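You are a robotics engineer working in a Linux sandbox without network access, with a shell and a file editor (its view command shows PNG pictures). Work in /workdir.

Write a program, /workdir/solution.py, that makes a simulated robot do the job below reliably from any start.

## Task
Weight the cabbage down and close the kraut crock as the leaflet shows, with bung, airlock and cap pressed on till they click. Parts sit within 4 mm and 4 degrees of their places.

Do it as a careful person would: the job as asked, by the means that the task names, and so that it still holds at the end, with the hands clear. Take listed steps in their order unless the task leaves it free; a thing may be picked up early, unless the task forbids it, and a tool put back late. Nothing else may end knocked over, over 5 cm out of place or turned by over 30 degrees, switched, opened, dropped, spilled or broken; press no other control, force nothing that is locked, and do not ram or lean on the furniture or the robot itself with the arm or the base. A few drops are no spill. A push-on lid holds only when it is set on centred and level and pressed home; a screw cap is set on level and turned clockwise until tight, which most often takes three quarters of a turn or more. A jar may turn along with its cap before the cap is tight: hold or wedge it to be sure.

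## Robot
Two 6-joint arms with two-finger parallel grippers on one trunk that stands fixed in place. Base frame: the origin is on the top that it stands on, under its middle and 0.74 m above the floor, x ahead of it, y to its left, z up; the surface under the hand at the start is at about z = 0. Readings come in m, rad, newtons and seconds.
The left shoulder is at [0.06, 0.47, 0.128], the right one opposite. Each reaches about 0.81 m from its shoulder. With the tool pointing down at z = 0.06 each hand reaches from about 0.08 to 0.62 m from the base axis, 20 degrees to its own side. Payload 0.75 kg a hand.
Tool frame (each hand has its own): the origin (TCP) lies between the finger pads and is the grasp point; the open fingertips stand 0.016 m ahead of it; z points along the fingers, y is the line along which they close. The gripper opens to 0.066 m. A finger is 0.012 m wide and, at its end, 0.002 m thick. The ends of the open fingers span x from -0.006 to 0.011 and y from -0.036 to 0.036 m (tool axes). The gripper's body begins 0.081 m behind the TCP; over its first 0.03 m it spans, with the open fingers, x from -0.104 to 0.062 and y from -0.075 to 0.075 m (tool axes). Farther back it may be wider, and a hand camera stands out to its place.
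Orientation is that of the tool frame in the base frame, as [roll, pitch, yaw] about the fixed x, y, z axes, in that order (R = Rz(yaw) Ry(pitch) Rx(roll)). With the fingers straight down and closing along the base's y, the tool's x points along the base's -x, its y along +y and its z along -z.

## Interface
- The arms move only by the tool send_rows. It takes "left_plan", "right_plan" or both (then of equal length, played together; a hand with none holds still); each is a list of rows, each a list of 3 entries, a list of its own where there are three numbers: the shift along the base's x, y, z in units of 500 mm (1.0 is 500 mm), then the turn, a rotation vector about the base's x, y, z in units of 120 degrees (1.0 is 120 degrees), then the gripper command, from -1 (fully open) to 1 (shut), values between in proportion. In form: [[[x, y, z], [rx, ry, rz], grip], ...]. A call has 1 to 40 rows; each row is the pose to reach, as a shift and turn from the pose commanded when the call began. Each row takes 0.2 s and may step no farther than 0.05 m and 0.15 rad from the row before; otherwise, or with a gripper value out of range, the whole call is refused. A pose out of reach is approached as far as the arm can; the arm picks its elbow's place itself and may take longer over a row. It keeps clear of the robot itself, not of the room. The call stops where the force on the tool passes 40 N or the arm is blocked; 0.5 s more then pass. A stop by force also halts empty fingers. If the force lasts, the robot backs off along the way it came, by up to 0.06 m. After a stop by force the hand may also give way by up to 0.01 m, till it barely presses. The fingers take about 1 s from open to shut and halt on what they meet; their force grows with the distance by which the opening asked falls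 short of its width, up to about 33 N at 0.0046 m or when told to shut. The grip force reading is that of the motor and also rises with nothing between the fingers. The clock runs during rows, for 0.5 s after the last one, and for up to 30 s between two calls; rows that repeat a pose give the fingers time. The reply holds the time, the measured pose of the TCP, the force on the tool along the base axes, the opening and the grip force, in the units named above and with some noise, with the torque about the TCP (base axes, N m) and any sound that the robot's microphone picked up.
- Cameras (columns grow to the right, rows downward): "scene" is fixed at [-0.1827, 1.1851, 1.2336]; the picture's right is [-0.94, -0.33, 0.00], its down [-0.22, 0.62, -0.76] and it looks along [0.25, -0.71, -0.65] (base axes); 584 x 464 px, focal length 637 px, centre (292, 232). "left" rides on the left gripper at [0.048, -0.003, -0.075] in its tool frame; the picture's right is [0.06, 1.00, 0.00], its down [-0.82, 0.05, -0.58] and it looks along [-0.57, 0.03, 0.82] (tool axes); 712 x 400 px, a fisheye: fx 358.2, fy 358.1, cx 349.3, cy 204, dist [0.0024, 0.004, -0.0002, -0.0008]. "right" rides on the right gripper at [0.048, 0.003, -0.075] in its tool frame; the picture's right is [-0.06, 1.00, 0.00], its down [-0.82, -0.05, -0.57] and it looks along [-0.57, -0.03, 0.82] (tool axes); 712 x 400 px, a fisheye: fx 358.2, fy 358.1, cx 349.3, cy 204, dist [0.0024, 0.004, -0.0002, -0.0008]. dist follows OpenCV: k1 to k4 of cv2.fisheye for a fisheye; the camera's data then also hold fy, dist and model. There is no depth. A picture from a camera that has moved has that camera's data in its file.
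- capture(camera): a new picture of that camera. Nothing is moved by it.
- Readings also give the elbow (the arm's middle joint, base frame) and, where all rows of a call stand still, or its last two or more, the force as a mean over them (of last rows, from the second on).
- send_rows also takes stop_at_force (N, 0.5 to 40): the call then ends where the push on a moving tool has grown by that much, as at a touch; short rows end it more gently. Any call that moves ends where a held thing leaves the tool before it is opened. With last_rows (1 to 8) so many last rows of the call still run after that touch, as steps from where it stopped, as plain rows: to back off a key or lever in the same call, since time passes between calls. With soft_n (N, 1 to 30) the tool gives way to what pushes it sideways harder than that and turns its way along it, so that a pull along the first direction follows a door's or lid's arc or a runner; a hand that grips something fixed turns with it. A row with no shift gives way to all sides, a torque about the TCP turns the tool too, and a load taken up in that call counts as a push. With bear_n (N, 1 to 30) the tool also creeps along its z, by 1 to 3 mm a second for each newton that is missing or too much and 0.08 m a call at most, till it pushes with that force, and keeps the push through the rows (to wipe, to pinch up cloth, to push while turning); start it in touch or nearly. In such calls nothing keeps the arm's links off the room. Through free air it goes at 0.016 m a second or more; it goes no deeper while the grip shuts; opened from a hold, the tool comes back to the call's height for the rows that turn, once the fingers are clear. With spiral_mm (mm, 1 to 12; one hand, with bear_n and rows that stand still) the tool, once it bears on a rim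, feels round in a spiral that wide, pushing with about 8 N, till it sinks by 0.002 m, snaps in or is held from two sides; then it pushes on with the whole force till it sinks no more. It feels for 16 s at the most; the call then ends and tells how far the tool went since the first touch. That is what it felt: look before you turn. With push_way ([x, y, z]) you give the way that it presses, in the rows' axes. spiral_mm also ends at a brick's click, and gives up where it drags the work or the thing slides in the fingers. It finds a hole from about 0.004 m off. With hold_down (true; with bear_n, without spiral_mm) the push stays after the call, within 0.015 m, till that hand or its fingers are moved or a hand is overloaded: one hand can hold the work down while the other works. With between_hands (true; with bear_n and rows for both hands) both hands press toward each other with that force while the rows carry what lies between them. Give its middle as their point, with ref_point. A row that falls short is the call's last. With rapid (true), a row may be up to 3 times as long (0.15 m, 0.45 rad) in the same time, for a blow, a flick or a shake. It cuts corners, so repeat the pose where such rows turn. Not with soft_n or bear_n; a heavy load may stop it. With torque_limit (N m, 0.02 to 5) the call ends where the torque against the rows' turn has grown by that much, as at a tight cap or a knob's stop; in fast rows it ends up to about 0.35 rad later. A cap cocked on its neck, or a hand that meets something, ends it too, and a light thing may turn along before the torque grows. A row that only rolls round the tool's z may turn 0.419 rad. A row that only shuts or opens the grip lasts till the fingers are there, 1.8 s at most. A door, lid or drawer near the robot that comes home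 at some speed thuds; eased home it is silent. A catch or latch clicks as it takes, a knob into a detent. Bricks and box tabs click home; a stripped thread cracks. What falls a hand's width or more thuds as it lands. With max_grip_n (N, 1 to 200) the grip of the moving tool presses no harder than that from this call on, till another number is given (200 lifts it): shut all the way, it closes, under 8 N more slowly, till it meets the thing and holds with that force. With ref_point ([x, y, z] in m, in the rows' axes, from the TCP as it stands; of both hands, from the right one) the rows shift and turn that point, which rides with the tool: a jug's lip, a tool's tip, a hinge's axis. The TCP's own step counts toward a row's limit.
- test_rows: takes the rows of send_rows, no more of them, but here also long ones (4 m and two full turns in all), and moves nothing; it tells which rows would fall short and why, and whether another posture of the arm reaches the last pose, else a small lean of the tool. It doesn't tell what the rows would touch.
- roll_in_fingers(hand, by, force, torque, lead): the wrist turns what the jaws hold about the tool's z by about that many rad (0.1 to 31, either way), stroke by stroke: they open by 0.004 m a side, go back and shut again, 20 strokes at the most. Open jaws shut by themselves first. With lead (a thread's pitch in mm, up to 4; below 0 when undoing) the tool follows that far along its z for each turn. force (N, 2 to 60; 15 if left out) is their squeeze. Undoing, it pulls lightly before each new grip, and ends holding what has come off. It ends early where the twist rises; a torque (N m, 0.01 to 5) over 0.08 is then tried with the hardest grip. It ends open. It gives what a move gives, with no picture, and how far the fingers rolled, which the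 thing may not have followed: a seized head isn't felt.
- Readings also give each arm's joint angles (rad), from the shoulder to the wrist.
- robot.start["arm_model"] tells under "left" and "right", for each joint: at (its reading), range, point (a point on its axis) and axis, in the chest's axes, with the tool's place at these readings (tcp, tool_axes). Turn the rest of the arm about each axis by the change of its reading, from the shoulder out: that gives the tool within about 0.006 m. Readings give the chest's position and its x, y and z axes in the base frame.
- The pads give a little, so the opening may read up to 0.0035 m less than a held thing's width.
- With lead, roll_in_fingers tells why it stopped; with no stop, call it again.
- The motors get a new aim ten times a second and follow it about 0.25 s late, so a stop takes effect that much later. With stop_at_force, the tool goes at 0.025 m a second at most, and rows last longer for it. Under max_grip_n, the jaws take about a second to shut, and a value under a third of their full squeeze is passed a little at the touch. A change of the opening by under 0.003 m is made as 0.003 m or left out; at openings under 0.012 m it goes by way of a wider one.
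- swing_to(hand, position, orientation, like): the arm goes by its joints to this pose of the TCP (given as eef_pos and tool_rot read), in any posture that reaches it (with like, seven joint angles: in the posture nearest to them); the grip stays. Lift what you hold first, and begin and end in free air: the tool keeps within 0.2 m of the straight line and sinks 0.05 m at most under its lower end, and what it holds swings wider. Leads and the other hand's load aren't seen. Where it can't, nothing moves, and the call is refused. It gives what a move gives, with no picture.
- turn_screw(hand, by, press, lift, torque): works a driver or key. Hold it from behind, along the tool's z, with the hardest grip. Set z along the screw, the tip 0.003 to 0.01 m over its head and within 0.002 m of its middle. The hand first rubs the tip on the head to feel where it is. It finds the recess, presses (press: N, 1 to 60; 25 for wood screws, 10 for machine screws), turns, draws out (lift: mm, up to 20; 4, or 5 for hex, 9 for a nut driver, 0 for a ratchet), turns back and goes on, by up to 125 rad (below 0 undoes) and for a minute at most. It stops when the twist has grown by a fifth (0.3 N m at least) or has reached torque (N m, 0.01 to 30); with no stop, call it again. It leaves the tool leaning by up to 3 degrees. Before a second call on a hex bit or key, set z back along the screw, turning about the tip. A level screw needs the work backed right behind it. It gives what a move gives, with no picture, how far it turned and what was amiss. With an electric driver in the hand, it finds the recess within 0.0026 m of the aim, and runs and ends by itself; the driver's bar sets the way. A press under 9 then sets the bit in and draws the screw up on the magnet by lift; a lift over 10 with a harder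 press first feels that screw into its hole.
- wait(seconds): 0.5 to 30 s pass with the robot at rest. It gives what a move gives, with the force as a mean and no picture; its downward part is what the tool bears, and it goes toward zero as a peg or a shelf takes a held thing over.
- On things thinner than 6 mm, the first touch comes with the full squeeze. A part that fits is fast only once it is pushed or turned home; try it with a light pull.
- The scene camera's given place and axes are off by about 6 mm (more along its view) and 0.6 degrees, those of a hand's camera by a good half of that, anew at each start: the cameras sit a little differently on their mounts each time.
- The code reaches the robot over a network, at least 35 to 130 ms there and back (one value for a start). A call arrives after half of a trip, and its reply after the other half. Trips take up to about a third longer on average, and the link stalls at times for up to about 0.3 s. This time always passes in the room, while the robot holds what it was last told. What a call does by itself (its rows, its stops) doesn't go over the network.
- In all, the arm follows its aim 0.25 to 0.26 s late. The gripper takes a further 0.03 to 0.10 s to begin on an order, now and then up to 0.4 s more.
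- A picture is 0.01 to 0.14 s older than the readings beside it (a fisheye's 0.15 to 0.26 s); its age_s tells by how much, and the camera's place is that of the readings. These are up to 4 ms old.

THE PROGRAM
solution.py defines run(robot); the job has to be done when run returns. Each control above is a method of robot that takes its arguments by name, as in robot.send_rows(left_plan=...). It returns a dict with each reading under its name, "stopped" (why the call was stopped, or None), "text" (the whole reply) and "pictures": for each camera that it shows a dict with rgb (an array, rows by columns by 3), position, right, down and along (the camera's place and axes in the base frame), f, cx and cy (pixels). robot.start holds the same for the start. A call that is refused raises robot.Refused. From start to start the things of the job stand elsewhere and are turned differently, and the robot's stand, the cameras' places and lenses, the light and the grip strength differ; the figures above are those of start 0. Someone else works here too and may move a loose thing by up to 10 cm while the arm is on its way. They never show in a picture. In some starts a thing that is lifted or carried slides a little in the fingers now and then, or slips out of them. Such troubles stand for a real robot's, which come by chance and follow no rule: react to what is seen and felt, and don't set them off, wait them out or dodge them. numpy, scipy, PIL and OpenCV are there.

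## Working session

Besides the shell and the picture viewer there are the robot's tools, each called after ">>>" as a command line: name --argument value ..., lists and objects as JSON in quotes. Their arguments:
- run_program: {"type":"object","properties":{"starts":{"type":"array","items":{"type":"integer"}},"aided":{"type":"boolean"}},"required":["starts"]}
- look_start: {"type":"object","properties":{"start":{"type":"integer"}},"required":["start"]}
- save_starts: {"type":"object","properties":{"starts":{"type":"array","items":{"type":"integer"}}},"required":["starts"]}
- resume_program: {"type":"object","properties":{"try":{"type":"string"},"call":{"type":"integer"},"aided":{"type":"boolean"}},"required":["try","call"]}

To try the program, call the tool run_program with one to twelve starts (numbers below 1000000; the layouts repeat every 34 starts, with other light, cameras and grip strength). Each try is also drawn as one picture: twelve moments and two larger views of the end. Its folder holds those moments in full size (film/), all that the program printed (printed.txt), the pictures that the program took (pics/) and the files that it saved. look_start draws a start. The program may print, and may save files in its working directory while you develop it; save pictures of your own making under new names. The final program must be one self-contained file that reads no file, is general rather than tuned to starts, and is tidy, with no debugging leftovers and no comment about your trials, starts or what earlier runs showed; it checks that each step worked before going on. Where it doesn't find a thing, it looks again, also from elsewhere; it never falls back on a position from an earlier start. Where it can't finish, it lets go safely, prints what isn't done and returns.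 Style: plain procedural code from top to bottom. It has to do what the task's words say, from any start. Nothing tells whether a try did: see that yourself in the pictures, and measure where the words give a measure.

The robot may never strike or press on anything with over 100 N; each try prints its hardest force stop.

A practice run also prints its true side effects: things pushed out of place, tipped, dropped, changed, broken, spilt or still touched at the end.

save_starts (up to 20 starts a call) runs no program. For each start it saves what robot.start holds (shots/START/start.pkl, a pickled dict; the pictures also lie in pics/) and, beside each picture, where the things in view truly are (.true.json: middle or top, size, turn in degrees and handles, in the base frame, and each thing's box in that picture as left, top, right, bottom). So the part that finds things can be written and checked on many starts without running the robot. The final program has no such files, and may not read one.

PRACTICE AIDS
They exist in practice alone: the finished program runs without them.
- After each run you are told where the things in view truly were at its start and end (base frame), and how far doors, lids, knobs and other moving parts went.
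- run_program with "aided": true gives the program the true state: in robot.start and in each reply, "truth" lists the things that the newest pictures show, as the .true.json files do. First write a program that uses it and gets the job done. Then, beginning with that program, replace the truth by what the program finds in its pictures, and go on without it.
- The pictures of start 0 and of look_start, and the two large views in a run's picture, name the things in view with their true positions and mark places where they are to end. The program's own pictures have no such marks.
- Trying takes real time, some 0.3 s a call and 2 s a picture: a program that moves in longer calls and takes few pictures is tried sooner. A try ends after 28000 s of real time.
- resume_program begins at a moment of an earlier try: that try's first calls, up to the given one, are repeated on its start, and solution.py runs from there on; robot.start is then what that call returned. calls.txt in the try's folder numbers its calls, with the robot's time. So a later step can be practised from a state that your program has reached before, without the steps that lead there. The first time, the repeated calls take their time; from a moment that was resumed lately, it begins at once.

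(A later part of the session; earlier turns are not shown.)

```bash
cd /workdir; cat src/35_vision.py src/40_motion.py
```

```text
# ---------------------------------------------------------------- pictures

DICE = np.random.default_rng(0)


def arms_now():
    return {hand: SimpleNamespace(**vars(arm)) for hand, arm in world.arms.items()}


def develop(hand, shot):
    """A picture with its edge maps and with the state of both arms."""
    for arm in world.arms.values():
        if np.abs(arm.read - arm.local.near).max() > 0.15:
            arm.local = local_error(arm.read)
    image = cv2.GaussianBlur(shot["rgb"].astype(np.float32), (0, 0), 0.7)
    image += 0.6 * (image - image.mean(2, keepdims=True))
    across, down = (cv2.Sobel(image, -1, *order, scale=0.125) for order in ((1, 0), (0, 1)))
    xx, xy, yy = (np.sum(a * b, 2) for a, b in ((across, across), (across, down), (down, down)))
    steep = [np.sqrt(np.abs(xx * c * c + 2 * xy * c * s + yy * s * s))
             for c, s in turn(Z, np.arange(8) * np.pi / 8)[:, :2, 0].astype(np.float32)]
    clear = [np.maximum(steep[k] - steep[k - 4], 0) for k in range(8)]
    edginess = np.array([255 * cv2.GaussianBlur(edge / (edge + 10), (0, 0), 1) for edge in clear]).astype(np.uint8)
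    return SimpleNamespace(hand=hand, rgb=shot["rgb"], image=image, edginess=edginess, dist=shot["dist"],
                           focal=np.array([shot["f"], shot["fy"]]), centre=np.array([shot["cx"], shot["cy"]]),
                           arms=arms_now())


def look(hand):
    return develop(hand, world.robot.capture(camera=hand)["pictures"][hand])


def camera_of(picture):
    return locate(picture.arms[picture.hand].mount, picture.arms)[0]


def project(picture, points):
    """Pixels of points in the camera's frame."""
    radius = np.hypot(points[..., 0], points[..., 1]) + 1e-12
    angle = np.arctan2(radius, points[..., 2])
    bent = angle * np.polyval([*picture.dist[::-1], 1], angle ** 2)
    return points[..., :2] * (bent / radius)[..., None] * picture.focal + picture.centre


def rays_of(picture, pixels):
    """Sight lines of pixels in the camera's frame."""
    offset = (pixels - picture.centre) / picture.focal
    angle = bent = norm(offset, axis=-1, keepdims=True)
    for _ in range(3):
        angle = bent / np.polyval([*picture.dist[::-1], 1], angle ** 2)
    return np.concatenate([unit(offset) * np.sin(angle), np.cos(angle)], -1)


def sample(image, pixels):
    flat = pixels.reshape(len(pixels), -1, 2).astype(np.float32)
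    values = cv2.remap(image, flat[..., 0], flat[..., 1], cv2.INTER_LINEAR, borderMode=cv2.BORDER_REPLICATE)
    return values.reshape(pixels.shape[:-1] + image.shape[2:])


def in_view(picture, points, apart_from=None):
    """Which points (camera's frame) lie in the picture, hidden neither by the robot nor by another opaque thing."""
    pixels = project(picture, points)
    free = np.all((pixels > 3) & (pixels < np.array(picture.rgb.shape[1::-1]) - 4), 1)
    camera = camera_of(picture)
    points, eye = moved(camera, points), camera[:3, 3]
    ways, ranges = unit(points - eye), norm(points - eye, axis=1)

    def passing(centre, radius):
        along = np.clip(ways @ (centre - eye), 0, ranges)
        return free & (along * (along - 2 * ways @ (centre - eye)) + np.sum((centre - eye) ** 2) < radius ** 2)

    bodies = [(tool_at(hand, joints(hand, picture.arms)), finger_solids(round(arm.width, 3)), 0.1, 0.002)
              for hand, arm in picture.arms.items() if apart_from is None or apart_from.kind != "fingers"]
    bodies += [(pose_of(thing), thing.shape.solids, thing.shape.extent + 0.01, 0.001)
               for thing in world.things.values() if thing is not apart_from and thing.kind != "airlock"]
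    for pose, solids, extent, margin in bodies:
        near = passing(pose[:3, 3], extent)
        local = moved(inv(pose), np.vstack([points[near], eye]))
        for solid in solids if near.any() else ():
            if distance_to(solid, local[-1]) > margin:
                free[near] &= ~hides(solid, local[:-1], local[-1], margin)
    for centre, radius in zip(*arm_balls(other(picture.hand), joints(other(picture.hand), picture.arms))):
        free &= ~passing(centre, radius)
    return free


# ---------------------------------------------------------------- fitting a shape's edges to a picture

def facing_edges(form, pose):
    """The edges that a shape shows at this pose in the camera's frame."""
    eye = inv(pose)[:3, 3]
    edges = np.vstack([form.edges] + [flanks(*cylinder, eye) for cylinder in form.cylinders])
    for solid in form.solids:
        edges = edges[~hides(solid, edges[:, :3], eye, -0.0005)]
    return np.vstack([edges] + [horizon(*ball, eye) for ball in form.balls])


def drawn(picture, edges, pose):
    """Pixels and normals of edge points, and how far these shift along the normals with a step of the pose."""
    points = moved(pose, edges[:, :3])
    pixels = project(picture, points)
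    rates = (project(picture, points[:, None] + 1e-6 * np.eye(3)) - pixels[:, None]) / 1e-6
    tangents = unit(np.einsum("nk,nkp->np", edges[:, 3:] @ pose[:3, :3].T, rates))
    normals = tangents[:, ::-1] * (1, -1)
    rates = np.einsum("nkp,np->nk", rates, normals)
    return pixels, normals, np.hstack([rates, np.cross(points - pose[:3, 3], rates)])


def find_edges(picture, pixels, normals, reach):
    """Distance along each normal to the likeliest edge of the picture, and a weight for its clearness."""
    steps = np.arange(-reach - 1, reach + 1.1, 0.5)
    probes = pixels[:, None] + normals[:, None] * steps[:, None]
    aside = normals[:, None, ::-1] * (1, -1)
    before, on, after = (sample(picture.image, probes + k * aside) for k in (-1, 0, 1))
    profile = (before + on + after) / 3
    steep = norm(profile[:, 2:] - profile[:, :-2], axis=2)
    clear = np.maximum(steep - norm(after - before, axis=2)[:, 1:-1] / 2, 0)[:, 1:-1]
    peaks = (steep[:, 1:-1] >= steep[:, 2:]) & (steep[:, 1:-1] > steep[:, :-2])
    best = np.argmax(peaks * np.sqrt(clear) * np.exp(-(steps[2:-2] / reach) ** 2), 1)
    each = np.arange(len(pixels))
    a, b, c = (steep[each, best + k] for k in range(3))
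    strength = (peaks * clear)[each, best]
    return (steps[2:-2][best] + np.clip(0.25 * (a - c) / np.minimum(a - 2 * b + c, -1e-6), -0.3, 0.3),
            strength ** 2 / (strength ** 2 + 7 ** 2))


def likely_poses(picture, edges, expected, covariance):
    """The poses within the uncertainty at which most edges agree, the best one first."""
    pixels, _, slopes = drawn(picture, edges, expected)
    middle = edges[:, :3].mean(0, keepdims=True)
    point = moved(expected, middle)
    centre = project(picture, point)[0]
    rates = (project(picture, point + 1e-6 * np.eye(3)) - centre).T / 1e-6
    rates = np.hstack([rates, np.cross(point - expected[:3, 3], rates)])
    scatter = rates @ covariance @ rates.T
    gain = covariance @ rates.T @ inv(scatter)
    reach = int(min(3.5 * np.sqrt(np.linalg.eigvalsh(scatter)[-1]) + 3, 150))
    shifts = np.stack(np.meshgrid(*[np.arange(-reach, reach + 1)] * 2), -1)
    penalty = 0.004 * np.sum(shifts @ inv(scatter + np.eye(2)) * shifts, -1, dtype=np.float32)

    def placed(step, shift):
        for _ in range(3):
            step = step + gain @ (centre + shift - project(picture, moved(nudged(expected, step), middle))[0])
        return nudged(expected, step)

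    # Shifts across the picture are searched in full; size and turn are sampled.
    rest = covariance - gain @ rates @ covariance
    count = int(min(3 * np.mean(np.sum(slopes @ rest * slopes, 1)), 40))
    edginess, scored = np.pad(picture.edginess, ((0, 0), (reach, reach), (reach, reach))), []
    for step in [np.zeros(6), *DICE.multivariate_normal(np.zeros(6), 1.5 * rest, count, check_valid="ignore")]:
        pixels, normals, _ = drawn(picture, edges, placed(step, 0))
        pixels = np.clip(np.round(pixels).astype(int), 0, np.array(picture.rgb.shape[1::-1]) - 1)
        ways = np.round(np.arctan2(normals[:, 1], normals[:, 0]) * 8 / np.pi).astype(int) % 8
        patches = [edginess[way, v:v + 2 * reach + 1, u:u + 2 * reach + 1] for (u, v), way in zip(pixels, ways)]
        score = np.mean(patches, 0, dtype=np.float32) / 255 - penalty
        scored.append((score.max(), placed(step, shifts.reshape(-1, 2)[score.argmax()])))
    return [pose for _, pose in sorted(scored, key=lambda pair: -pair[0])]


def shown_edges(picture, thing, pose):
    """The thing's edges that the picture should show, and their share of all that face the camera."""
    facing = facing_edges(thing.shape, pose)
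    edges = facing[in_view(picture, moved(pose, facing[:, :3]), thing)]
    return edges, len(edges) / max(len(facing), 1) * (len(edges) > 12)


def refine(picture, thing, pose, expected, covariance):
    """Draw a pose onto the picture's edges; gives a sighting."""
    weight = inv(covariance)
    for reach in (4, 3, 2, 1.5, 1.5):
        if reach in (4, 2):
            edges, share = shown_edges(picture, thing, pose)
            if share < 0.15:
                return None
        pixels, normals, slopes = drawn(picture, edges, pose)
        gaps, clearness = find_edges(picture, pixels, normals, reach)
        step = np.zeros(6)
        for width in reach * np.array([1, 0.6, 0.4, 0.3]):
            trust = clearness / (1 + ((gaps - slopes @ step) / width) ** 2) / (0.4 * reach) ** 2
            step = np.linalg.solve(weight + slopes.T * trust @ slopes,
                                   slopes.T @ (trust * gaps) - weight @ step_to(expected, pose))
        start, pose = pose, nudged(pose, step)
    # Blur and glare make things look a little larger or smaller, and rounded edges move with the light.
    size = norm(pixels - pixels.mean(0), axis=1).mean()
    depth = np.r_[pose[:3, 3] * 0.2 / size, 0, 0, 0]
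    rows = np.linalg.qr(np.sqrt(trust)[:, None] * np.column_stack([slopes, gaps]), mode="r")[:6]
    blur = rows[:, :6] @ (np.outer(depth, depth) + spread(0.00015, 10 / size)) @ rows[:, :6].T
    rows = np.linalg.solve(np.linalg.cholesky(np.eye(6) + blur), rows)
    surprise = step_to(expected, pose)
    return SimpleNamespace(hand=picture.hand, arms=picture.arms, site=thing.site, pose=start,
                           root=rows[:, :6], target=rows[:, 6], found=pose, pixels=pixels, share=share,
                           quality=np.mean(clearness * np.exp(-((gaps - slopes @ step) / 0.9) ** 2)),
                           surprise=surprise @ weight @ surprise)


def fit(picture, thing, expected, covariance):
    """The best fit of a thing near its expected pose; None if too little of it is in view."""
    edges, share = shown_edges(picture, thing, expected)
    if share < 0.15:
        return None
    fits = [refine(picture, thing, pose, expected, covariance)
            for pose in likely_poses(picture, edges, expected, covariance)[:3]]
    return max(filter(None, fits), key=lambda sighting: sighting.quality, default=None)


def sight(picture, thing):
    """Fit a thing where the present knowledge expects it."""
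    expected, slopes = seen_from(picture.hand, thing.site, picture.arms)
    return fit(picture, thing, expected, slopes @ world.covariance @ slopes.T + spread(0.0005, 0.5))


def accept(sighting):
    """Take a convincing sighting into the calibration."""
    good = sighting is not None and sighting.quality > 0.33 and sighting.surprise < 40
    if good:
        take_in(sighting)
    return good


def rehearse(thing, pictures):
    """How well the thing at its present site fits each picture, and where; what is known stays as it was."""
    kept, covariance, values = len(world.sightings), world.covariance, [block.value for block in world.unknowns]
    sightings = (sight(picture, thing) for picture in pictures)
    qualities = np.array([sighting.quality if accept(sighting) else 0.2 for sighting in sightings])
    pose, world.sightings, world.covariance = own_pose(thing.site), world.sightings[:kept], covariance
    for block, value in zip(world.unknowns, values):
        block.value = value
    return qualities, pose


def observe(hand, *wanted):
    """Take a picture and fit the wanted things and other parts near by; gives those that were seen."""
    picture = look(hand)
    eye = camera_of(picture)[:3, 3]
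    others = [thing for thing in world.things.values() if thing.kind in ("crock", *HOLDS)
              and not any(thing is first for first in wanted) and norm(pose_of(thing)[:3, 3] - eye) < 0.4]
    seen = []
    for thing in [*wanted, *others]:
        sighting = sight(picture, thing)
        if sighting and sighting.share > (0.15 if any(thing is first for first in wanted) else 0.5) and accept(sighting):
            seen.append(thing.name)
    calibrate()
    return seen


# ---------------------------------------------------------------- clearance

def room_around(points, radii=0, skip=()):
    """Distance of balls from the table, from its surroundings and from every thing that is not in a hand."""
    room = np.minimum(points - (-0.2, -0.69, world.headroom), (0.74, 0.72, 1) - points).min(-1)
    for thing in world.things.values():
        if not thing.site.holder and not any(thing is skipped for skipped in skip):
            pose = pose_of(thing)
            local = (points - pose[:3, 3]) @ pose[:3, :3]
            near = np.sum(local ** 2, -1) < (thing.shape.extent + 0.09) ** 2
            for solid in thing.shape.solids:
                room[near] = np.minimum(room[near], distance_to(solid, local[near]))
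    return room - radii


def finger_points(width):
    return np.vstack([finger_corners(width, 1), finger_corners(width, -1)])


def arm_room(hand, postures, skip=()):
    """Room around the arm and the palm: from things, from its own upper arm and from the other arm."""
    centres, radii = arm_balls(hand, postures)
    palm, upper_arm = centres[..., :len(PALM), None, :], centres[..., None, len(PALM):len(PALM) + 6, :]
    own = (norm(palm - upper_arm, axis=-1) - PALM[:, 3:]).min((-1, -2)) - 0.04
    return np.minimum(room_around(centres[..., np.r_[:len(PALM), len(PALM) + 3:len(radii)], :],
                                  radii[np.r_[:len(PALM), len(PALM) + 3:len(radii)]], skip).min(-1), own)


def room_between_arms(hand, postures, other_posture):
    def balls(side, posture):
        centres, radii = arm_balls(side, posture)
        tips = moved(tool_at(side, posture), corners((0,), (-0.03, 0.03), (0, -0.04)))
        return np.concatenate([centres, tips], -2), np.r_[radii, 0.02, 0.032, 0.02, 0.032]

    (mine, radii), (theirs, _) = balls(hand, postures), balls(other(hand), other_posture)
    return (norm(mine[..., None, :] - theirs, axis=-1) - radii[:, None] - radii).min((-1, -2))


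def rooms(hand, postures):
    """Room around the arm, the fingers and the load, and from the other arm, per posture."""
    arm, tools = world.arms[hand], tool_at(hand, postures)
    load = moved(own_pose(arm.load.site), arm.load.shape.skin) if arm.load else np.zeros((1, 3))
    return np.stack([arm_room(hand, postures), room_around(moved(tools, finger_points(arm.width))).min(-1),
                     room_around(moved(tools, load)).min(-1),
                     room_between_arms(hand, postures, joints(other(hand))) - 0.015], -1)


# ---------------------------------------------------------------- moving

# Per joint: the lag that friction causes, the sag per metre of lever, and the give per newton metre.
PLAY = np.array([0.0025, 0.008, 0.004, 0.0015, 0.0025, 0.001])
SAG = np.array([0, 0.04, 0.025, 0.085, 0.04, 0])
GIVE = np.array([0, 0.0022, 0.0022, 0.01, 0.006, 0])


class Trouble(Exception):
    """A step that did not work out."""


def lever(hand, read, along):
    """How far a point on the tool's axis rises with each joint."""
    tool_pose, axes, points = chain(SHOULDER[hand], read)
    return np.cross(axes, tool_pose[:3, 3] + along * tool_pose[:3, 2] - points)[:, 2]


def send(hand, aims, **options):
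    """Play joint aims, one to a row; gives the last reply."""
    arm, aims = world.arms[hand], list(aims)
    while aims:
        start, rows = chain(SHOULDER[hand], arm.aim)[0], []
        while aims and len(rows) < 40 and (not rows or norm(rows[-1][1]) < 1.3):
            arm.aim = aims.pop(0)
            step = step_to(start, chain(SHOULDER[hand], arm.aim)[0])
            rows.append([(step[:3] / 0.5).tolist(), (step[3:] / (120 * DEG)).tolist(), 1 - 2 * arm.opening / OPEN])
        reply = world.robot.send_rows(**{hand + "_plan": rows}, **options)
        take_readings(reply)
        if reply["stopped"] or "out of reach" in reply["text"]:
            resume(hand)
            raise Trouble(f"the {hand} arm was stopped: {reply['stopped'] or 'out of reach'}")
    return reply


def resume(hand):
    """Command the arm to where it stands, so that its aim is known again."""
    arm = world.arms[hand]
    arm.aim, arm.lead, arm.bias = arm.read + SAG * lever(hand, arm.read, -0.1), np.zeros(6), np.zeros(6)
    pose = chain(SHOULDER[hand], arm.aim)[0]
    take_readings(world.robot.swing_to(hand=hand, position=pose[:3, 3].tolist(),
                                       orientation=Rotation.from_matrix(pose[:3, :3]).as_euler("xyz").tolist()))


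def follow(hand, postures, push=None):
    """Move through true postures, aiming beyond them by what sag, friction and a downward push take."""
    arm, aims, start = world.arms[hand], [], joints(hand)
    error, lead, last = start - arm.read, arm.lead, start
    for posture in postures:
        lead = lead + (np.sign(posture - last) * PLAY - lead) * np.minimum(np.abs(posture - last) / 0.004, 1)
        offset = SAG * lever(hand, posture - error, -0.1) - (push or 0) * GIVE * lever(hand, posture - error, 0.01)
        aims.append(posture - error + offset + lead + arm.bias)
        last = posture
    reply = send(hand, aims + aims[-1:])
    if push is None:
        # A joint that moved lags by its friction; what else is off goes into the bias.
        lag = arm.aim - arm.read - offset - arm.bias
        held = np.abs(joints(hand) - start) < 0.003
        lead = np.where(held, np.clip(lag, -PLAY, PLAY), lead)
        arm.bias = np.clip(arm.bias + 0.35 * (lag - lead), -0.015, 0.015)
    arm.lead = lead
    return reply


def eased(count):
    share = np.arange(1, count + 1)[:, None] / count
    return share ** 2 * (3 - 2 * share)


def row_count(steps, pace):
    return int(1.5 * max(norm(steps[..., :3], axis=-1).max() / pace, norm(steps[..., 3:], axis=-1).max() / 0.125)) + 1


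def glide(hand, goal, pace=0.012, push=None):
    """Move the tool in a straight line; pace is in metres a row."""
    start = tool(hand)
    step = step_to(start, goal)
    postures = joints_for(hand, np.array([nudged(start, part) for part in step * eased(row_count(step, pace))]))
    if joint_room(postures).min() < min(joint_room(joints(hand)), 0) - 0.1:
        raise Trouble(f"the {hand} arm can't go straight there")
    return follow(hand, postures, push)


def settle(hand, goal, tolerance=0.001):
    """Bring the tool to rest at the goal."""
    for _ in range(5):
        miss = step_to(tool(hand), goal)
        if norm(miss[:3] * (1, 1, 0.5)) < tolerance and norm(miss[3:]) < 12 * tolerance:
            break
        glide(hand, goal)


def leg_is_free(hand, start, end):
    """A joint move is free if it keeps a good distance, or near its ends at least theirs."""
    count = int(np.abs((end - start) * (0.6, 0.6, 0.5, 0.25, 0.25, 0.12)).sum() / 0.012) + 3
    postures = np.linspace(start, end, count)
    room, tips = rooms(hand, postures), tool_at(hand, postures)[:, :3, 3]
    needed = [room[k] - 0.003 + 0.15 * norm(tips - tips[k], axis=1)[:, None] for k in (0, -1)]
    return bool(np.all(room > np.minimum(np.minimum(*needed), 0.025)))


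def route(hand, goal):
    """Corners of a free joint path from the present posture to the goal."""
    start = joints(hand)
    if leg_is_free(hand, start, goal):
        return [start, goal]

    def exits(posture):
        pose = tool_at(hand, posture)
        inward = unit((base(hand)[:3, 3] - pose[:3, 3]) * (1, 1, 0))
        shifts = [up * Z + back * inward for up in (0.04, 0.1, 0.17, 0.25) for back in (0, 0.06, 0.13, -0.06)]
        found = [joints_for(hand, shifted(pose, shift)) for shift in shifts]
        found += [posture + (0, -a, b, 0, 0, 0) for a in (0.2, 0.45, 0.7) for b in (-0.3, 0, 0.3)]
        return [posture] + [q for q in found if joint_room(q) > -0.05 and leg_is_free(hand, posture, q)]

    firsts, lasts = exits(start), exits(goal)
    paths = sorted(([start, a, b, goal] for a in firsts for b in lasts),
                   key=lambda path: norm(np.diff(path, axis=0)[:, :3], axis=1).sum())
    for path in paths:
        if leg_is_free(hand, path[1], path[2]):
            return [q for k, q in enumerate(path) if k == 0 or norm(q - path[k - 1]) > 1e-6]
    raise Trouble(f"the {hand} arm finds no free way")


def sweep(hand, path):
    """Move along a joint path, easing in and out at each corner."""
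    postures = []
    for start, end in zip(path, path[1:]):
        poses = tool_at(hand, np.linspace(start, end, 9))
        steps = np.array([step_to(a, b) for a, b in zip(poses, poses[1:])]) * 8
        postures += list(start + (end - start) * eased(row_count(steps, 0.025 if world.arms[hand].load else 0.038)))
    return follow(hand, postures + postures[-1:])


def travel(hand, goal):
    return sweep(hand, route(hand, goal))


def grip(hand, opening, **options):
    """Set the fingers' opening and give them time to get there."""
    arm = world.arms[hand]
    arm.opening = opening
    return send(hand, [arm.aim] * 4, **options)
```

```bash
cd /workdir; cat src/45_cameras.py src/50_find.py src/60_grips.py
```

```text
# ---------------------------------------------------------------- placing the cameras

REST = np.array([0, -0.45, 1.5, 0, 1.9, 0])


def viewpoints(hand, target, distance, elevation, azimuth, roll, off_axis):
    """Tool poses whose camera sees the target from the given sides, off_axis from the tool's z."""
    sight_line = turn(Z, azimuth) @ turn(Y, np.pi / 2 + np.asarray(elevation)) @ turn(Z, roll)
    rotation = sight_line @ turn(Y, off_axis)
    eye = target - sight_line[..., 2] * np.asarray(distance)[..., None]
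    return frame(rotation, eye - rotation @ MOUNT[hand][:3, 3])


def views_of(hand, target, distances, elevations, avoid=()):
    """Free postures from which the hand's camera sees the target, clear of the other arm's postures."""
    count = 3000
    poses = viewpoints(hand, target, DICE.uniform(*distances, count), DICE.uniform(*elevations, count) * DEG,
                       DICE.uniform(-np.pi, np.pi, count), DICE.uniform(-np.pi, np.pi, count), np.full(count, 22 * DEG))
    postures = joints_for(hand, poses)
    postures = postures[joint_room(postures) > 0.05]
    return postures[is_clear(hand, postures, target, avoid)]


def is_free(hand, postures, avoid):
    free = room_around(moved(tool_at(hand, postures), finger_points(OPEN))).min(-1) > 0.025
    for posture in avoid:
        free &= room_between_arms(hand, postures, posture) > 0.05
    return free & (arm_room(hand, postures) > 0.025)


def is_clear(hand, postures, target, avoid):
    """Which postures are free, with nothing between the camera and the target."""
    avoid = avoid or [joints(other(hand))]
    eyes = moved(tool_at(hand, postures), MOUNT[hand][None, :3, 3])
    sight_lines = eyes + (target - eyes) * np.linspace(0, 0.6, 8)[:, None]
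    clear = is_free(hand, postures, avoid) & (room_around(sight_lines).min(-1) > 0.005)
    for posture in avoid:
        centres, radii = arm_balls(other(hand), posture)
        clear &= np.all(norm(sight_lines[..., None, :] - centres, axis=-1) > radii + 0.02, axis=(-1, -2))
    return clear


def go_to_any(hand, postures):
    """Travel to the first of these postures that the arm finds a way to; tells whether there was one."""
    for posture in postures[:4]:
        try:
            path = route(hand, posture)
        except Trouble:
            continue
        sweep(hand, path)
        return True
    return False


def rest(hand):
    if np.abs(joints(hand) - REST).max() > 0.1:
        travel(hand, REST)


def tour(hand, target, count, distances, elevations):
    """Visit postures that see the target and differ as much as may be; yields at each."""
    postures, taken = views_of(hand, target, distances, elevations), [joints(hand)]
    for _ in range(count):
        novelty = norm((postures[:, None] - taken) * (2, 2, 2, 2, 2, 0.7), axis=2).min(1)
        if go_to_any(hand, postures[np.argsort(-novelty)]):
            taken.append(joints(hand))
            yield


def study(hand, count, *things):
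    """Measure things from several sides, which also calibrates the arm; tells how often the first was seen."""
    target = moved(pose_of(things[0]), things[0].shape.skin).mean(0)
    return sum(things[0].name in observe(hand, *things) for _ in tour(hand, target, count, (0.22, 0.34), (30, 85)))


def watch(hand, target, elevations, avoid):
    """Put the idle hand's camera where it sees the target while the other arm works."""
    pose = inv(tool(hand) @ MOUNT[hand]) @ np.r_[target, 1]
    eye = (tool(hand) @ MOUNT[hand])[:3, 3]
    if (abs(pose[0]) < 0.15 * pose[2] and -0.4 < pose[1] / pose[2] < 0 and pose[2] < 0.33
            and elevations[0] - 8 < 90 - angle_between(eye - target, Z) / DEG < elevations[1] + 8
            and is_clear(hand, joints(hand)[None], target, avoid)[0]):
        return True
    postures = views_of(hand, target, (0.19, 0.3), elevations, [*avoid, joints(other(hand))])
    tools = tool_at(hand, postures)
    costs = 10 * norm(tools[:, :3, 3] - target, axis=1) - tools[:, 2, 0] * 0.3 + 0.05 / joint_room(postures)
    if go_to_any(hand, postures[np.argsort(costs)]):
        return True
    rest(hand)
    return False


# ---------------------------------------------------------------- finding the things

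CELL = 0.004
TABLE = corners(np.arange(205) * CELL - 0.06, np.arange(425) * CELL - 0.85, (0,)).reshape(205, 425, 3)


def signs(tint, height, tilts=(0,), period=0, sure=1.3):
    return SimpleNamespace(tint=np.array(tint) * (1, 1, 0.25), height=height, tilts=tilts, period=period, sure=sure)


# What gives a thing away: its section at this height, which differs from the table by this tint (log of red over green,
# of green over blue and of brightness). Then the tilts it may rest at, the turn after which it looks alike, and the
# evidence that is enough.
SIGNS = {"follower": signs((0.01, 0.15, 0.38), 0.0065, period=60),
         "gasket": signs((0.63, 0.11, -0.07), 0.002),
         "cap": signs((0.02, 1.0, 0.15), 0.008),
         "lid": signs((-0.1, -0.08, 0.4), 0.0105),
         "crock": signs((-0.12, -0.03, 0.3), 0.12),
         "weight": signs((0.23, 0.18, -0.42), 0.015, period=360),
         "cabbage": signs((-0.28, 0.18, 0.29), 0.068, sure=0.55),
         "tamper": signs((0.1, 0.28, 0.15), 0.045),
         "salt box": signs((0.11, -0.04, -0.32), 0.107, period=180, sure=1.1),
         "leaflet": signs((-0.13, -0.13, 0.59), 0.004, period=360),
         "block": signs((0.02, 0.15, 0.39), 0.027, period=180),
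         "rest": signs((0.07, 0.21, 0.21), 0.004, period=180),
         "float": signs((0.9, 0.02, -0.29), 0.016, (0, 90)),
         "bung": signs((-0.13, -0.2, -0.63), 0.017, (0, 180, 70, 90)),
         "airlock": signs((-0.2, -0.2, 0.45), 0.0177, (90,))}


def grain(image, faint):
    """The edges of an image: the cosine and sine of twice their angle, which fade where the edge is faint."""
    across, down = (np.atleast_3d(cv2.Sobel(image, -1, *order, scale=0.125)) for order in ((1, 0), (0, 1)))
    xx, xy, yy = (np.sum(a * b, 2) for a, b in ((across, across), (across, down), (down, down)))
    return np.array([xx - yy, 2 * xy]) / (xx + yy + faint ** 2)


def plan_view(pictures, height, tint):
    """Maps of the level at this height, as means over the pictures: likeness to the tint, and edges."""
    total, views = np.zeros((3, *TABLE.shape[:2])), np.zeros(TABLE.shape[:2])
    for picture in pictures:
        points = moved(inv(camera_of(picture)), TABLE + height * Z)
        shown = (norm(points, axis=-1) < 0.65) & (points[..., 2] > 0.1)
        shown[shown] = in_view(picture, points[shown])
        if shown.sum() > 300:
            logs = np.log(sample(cv2.GaussianBlur(picture.rgb, (0, 0), 1.3), project(picture, points)) + 8.0)
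            colours = logs @ np.array([[1, 0, 1 / 12], [-1, 1, 1 / 12], [0, -1, 1 / 12]])
            likeness = np.exp(-3 * np.sum((colours - np.median(colours[shown], 0) - tint) ** 2, -1) / (tint @ tint))
            weight = cv2.erode(shown * 1.0, None) * 0.15 / np.maximum(np.sum(points ** 2, -1), 0.09)
            total += weight * np.array([likeness, *grain(logs, 0.07)])
            views += weight
    return total / (views + 0.2)


def resting_poses(kind, floor):
    """The poses in which the kind may rest at this height."""
    poses = []
    for tilt in SIGNS[kind].tilts:
        period = 360 if tilt % 180 else SIGNS[kind].period or 1
        for yaw in np.arange(0, period, 15 if SHAPES[kind].extent < 0.15 else 4):
            pose = frame(turn(Z, yaw * DEG) @ turn(Y, tilt * DEG))
            poses.append(shifted(pose, (floor - (moved(pose, SHAPES[kind].skin)[:, 2].min() if tilt else 0)) * Z))
    return poses


def candidates(kind, pictures, floor):
    """Spots where the pictures show something like the kind, best first: their strength and the likeliest poses."""
    height, poses = floor + SIGNS[kind].height, resting_poses(kind, floor)
    maps, reach = plan_view(pictures, height, SIGNS[kind].tint), int(SHAPES[kind].extent / CELL) + 6
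    steps = np.arange(-reach, reach + 1) * CELL
    level, strengths = corners(steps, steps, (height,)).reshape(len(steps), -1, 3), []

    def section_of(pose):
        distance = np.min([distance_to(solid, moved(inv(pose), level)) for solid in SHAPES[kind].solids], 0)
        return np.clip(0.5 - distance / CELL, 0, 1), (CELL < distance) & (distance < 5 * CELL)

    for pose in poses:
        pose[:2, 3] -= level[section_of(pose)[0] > 0.5].mean(0)[:2]
        section, around = section_of(pose)
        outline = grain(section, 0.3)
        kernels = [section / section.sum() - 0.7 * around / around.sum(), *outline / norm(outline, axis=0).sum()]
        strengths.append(sum(cv2.filter2D(layer, -1, kernel, borderType=cv2.BORDER_CONSTANT)
                             for layer, kernel in zip(maps, kernels)))
    strengths, poses = np.array(strengths), np.array(poses)
    best, level_poses = strengths.max(0), np.abs(poses[:, 2, 2]) > 0.99
    peaks = np.argwhere(best >= cv2.dilate(best, np.ones((11, 11))))
    return [(best[i, j], shifted(poses[np.argsort(-strengths[:, i, j] - level_poses)[:16 if reach < 25 else 6]], TABLE[i, j]))
            for i, j in sorted(peaks, key=lambda cell: -best[tuple(cell)])[:5]]


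def best_views(thing, pictures):
    """The pictures that show a fair part of the thing, those that show it best first."""
    merits = []
    for picture in pictures:
        pose = inv(camera_of(picture)) @ pose_of(thing)
        share = shown_edges(picture, thing, pose)[1] if norm(pose[:3, 3]) < 0.75 else 0
        merits.append((share > 0.3) * share / norm(pose[:3, 3]))
    return [pictures[k] for k in np.argsort(merits)[::-1] if merits[k] > 0]


def find(name, pictures, floor):
    """Enter the thing if the pictures show it resting at this height; if not, gives the likeliest spots."""
    kind, trials = name.rstrip(" 12"), []
    spots = candidates(kind, pictures, floor)
    doubt = 0.02 if kind in ("leaflet", "cabbage") else 0.008
    thing = add_thing(name, kind, frame(), spread((doubt, doubt, 0.0005), (0.4, 0.4, 7)))
    for strength, poses in spots:
        if strength < 0.6 * spots[0][0] and max(trial[0] for trial in trials) > SIGNS[kind].sure:
            break
        if kind == "leaflet":
            poses = np.concatenate([poses[:2] @ frame(origin=slide * X) for slide in np.arange(-3, 4) * 0.04])
        thing.site.anchor = poses[0]
        views, firsts = best_views(thing, pictures)[:6 if kind == "leaflet" else 1], []
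        for thing.site.anchor in poses:
            firsts.append(rehearse(thing, views)[0].sum())
        for thing.site.anchor in poses[np.argsort(firsts)[::-1][:3]]:
            qualities, pose = rehearse(thing, best_views(thing, pictures)[:5])
            trials.append((strength + np.sum(qualities - 0.28), pose, qualities, strength))
    trials.sort(key=lambda trial: -trial[0])
    world.trials = trials
    note('  find', name, floor, [(round(t[0], 2), t[2].round(2).tolist(), (t[1][:2, 3] * 1e3).round().tolist()) for t in (trials[0], *[t for t in trials if norm(t[1][:3, 3] - trials[0][1][:3, 3]) > 0.07][:1])])
    if trials[0][0] < SIGNS[kind].sure:
        del world.things[name]
        return [poses[0, :3, 3] for _, poses in spots]
    thing.site.anchor = trials[0][1]
    if kind in ("crock", *HOLDS):
        for picture in best_views(thing, pictures)[:6]:
            accept(sight(picture, thing))
        calibrate()
    return []


def scan(hand, pictures, count):
    """Add pictures, taken from high up, of what those so far show least well."""
    cells = TABLE[25:180:8, 50:-50:8].reshape(-1, 3) + 0.015 * Z
    side = 1 if hand == "left" else -1

    def merits(picture):
        points = moved(inv(camera_of(picture)), cells)
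        return in_view(picture, points) * 0.15 / np.maximum(np.sum(points ** 2, 1), 0.15)

    def merits_at(posture):
        arms = arms_now()
        arms[hand].read = posture - joints(hand) + arms[hand].read
        return merits(SimpleNamespace(**{**vars(pictures[-1]), "arms": arms}))

    rest(other(hand))
    pictures.append(look(hand))
    postures = DICE.uniform((-1.5, -0.7, 0.9, -0.5, 1.4, -1.2), (0.3, 0.3, 1.9, 0.5, 2.05, 1.2), (4000, 6))
    postures *= (side, 1, 1, side, 1, side)
    heights = tool_at(hand, postures)[:, 2, 3]
    postures = postures[(0.29 < heights) & (heights < 0.34)]
    postures = postures[is_free(hand, postures, [REST])][:200]
    gains = np.array([merits_at(posture) for posture in postures]) * (side * cells[:, 1] > -0.1)
    for _ in range(count):
        need = np.exp(-sum(map(merits, pictures)))
        if go_to_any(hand, postures[np.argsort(-gains @ need)]):
            pictures.append(look(hand))


def peek(spot, pictures, count):
    """Add close pictures of a spot, from the hand that gets there best."""
    hand = "left" if spot[1] > 0 else "right"
    rest(other(hand))
    pictures += [look(hand) for _ in tour(hand, spot, count, (0.2, 0.3), (50, 85))]


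def search(name, spots, pictures, floors):
    """Look for a thing at the given spots and then everywhere, until it is found."""
    world.things.pop(name, None)
    for attempt in range(4):
        for hand in HANDS if attempt else ():
            scan(hand, pictures, 3)
        for spot in spots[:3]:
            peek(spot, pictures, 3 if len(spots) == 1 else 2)
        for floor in floors[::-1]:
            spots = find(name, pictures, floor)
            if not spots:
                return
    raise Trouble(f"the {name} is nowhere to be seen")


# ---------------------------------------------------------------- choosing how to hold a part

SPINS = frame(turn(Z, np.arange(24) * 15 * DEG))
APPROACH, GAP = 0.05, 0.005


def grips_of(thing):
    """Tool poses in the thing's frame that pinch it, and a cost for each."""
    width, points, depths = HOLDS[thing.kind]
    options = [(point, depth, flip, lean) for point in points for depth in depths
               for flip in ((0, np.pi) if point[1] else (0,)) for lean in np.arange(-180, 180, 7.5) * DEG]
    grips = np.array([frame(turn(Z, flip) @ turn(Y, np.pi + lean), point) @ frame(origin=(-0.0035, 0, depth - FINGER[0, 0]))
                      for point, depth, flip, lean in options])
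    costs = np.array([0.004 / depth + 80 * norm(np.subtract(point, points[0])) for point, depth, _, _ in options])
    fingers, palm = moved(grips, finger_points(width + GAP)), moved(grips, PALM[:, :3])
    free = np.all([(distance_to(solid, fingers).min(1) > 0.001) & (distance_to(solid, palm) > PALM[:, 3] + 0.004).all(1)
                   for solid in thing.shape.solids], 0)
    return grips[free], costs[free]


def finger_room(poses, thing, gap):
    return room_around(moved(poses, finger_points(HOLDS[thing.kind][0] + 2 * gap)), skip=[thing]).min(-1)


def strain(hand, poses, ways_out, thing, gap):
    """A cost for holding the thing with the tool at these poses, come to along ways_out; infinite if it can't be."""
    costs = np.zeros(poses.shape[:-2])
    for share in (0, 1, 0.4, 0.15):
        there = frame(poses[..., :3, :3], poses[..., :3, 3] + share * ways_out)
        postures = joints_for(hand, there)
        costs += 0.03 / np.maximum(joint_room(postures), 1e-9) + 0.11 / (postures[..., 2] - 0.19)
        left = costs < 50
        costs[left] += (0.0004 / np.maximum(finger_room(there[left], thing, 0.0005) - 0.0005, 1e-9)
                        + 0.0004 / np.maximum(finger_room(there[left], thing, gap) - 0.0008, 0.0002)
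                        + 0.004 / np.maximum(arm_room(hand, postures[left], skip=[thing]) - 0.006, 1e-9))
    return np.where(costs < 50, costs + 2 * (1 + poses[..., 2, 2]), np.inf)


def ways_to_pick(hand, thing, grips):
    """For each grip the best turn of the thing about its own axis, as the tool's pose, and its cost."""
    spins = SPINS[:1] if thing.kind == "weight" else SPINS
    poses = pose_of(thing) @ spins[:, None] @ grips
    costs = strain(hand, poses, -APPROACH * poses[..., :3, 2], thing, GAP) + 8 * np.abs(poses[..., 2, 1])
    return poses[costs.argmin(0), np.arange(len(grips))], costs.min(0)


def plans_for(hand, thing, goals):
    """For each goal pose the best way to bring the thing there with this hand."""
    grips, costs = grips_of(thing)
    picks, pick_costs = ways_to_pick(hand, thing, grips)
    usable = np.isfinite(pick_costs)
    if not usable.any():
        return [SimpleNamespace(cost=np.inf) for _ in goals]
    grips, picks, costs = grips[usable], picks[usable], (costs + pick_costs)[usable]
    costs = costs + strain(hand, goals[:, None] @ grips, hover_height(thing, goals[0]) * Z, thing, GAP / 2)
    return [SimpleNamespace(hand=hand, pick=picks[k], grip=inv(pose_of(thing)) @ picks[k], place=goal @ grips[k], cost=row[k],
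                            goal=goal @ grips[k] @ inv(picks[k]) @ pose_of(thing))
            for goal, row, k in zip(goals, costs, costs.argmin(1))]


def hover_height(thing, goal):
    """How far over its goal the thing is clear of everything beside it."""
    skin = moved(goal, thing.shape.skin)
    lifts = np.arange(0.012, 0.1, 0.002)
    return next((lift for lift in lifts if room_around(skin + lift * Z, skip=[thing]).min() > 0.011), lifts[-1])
```

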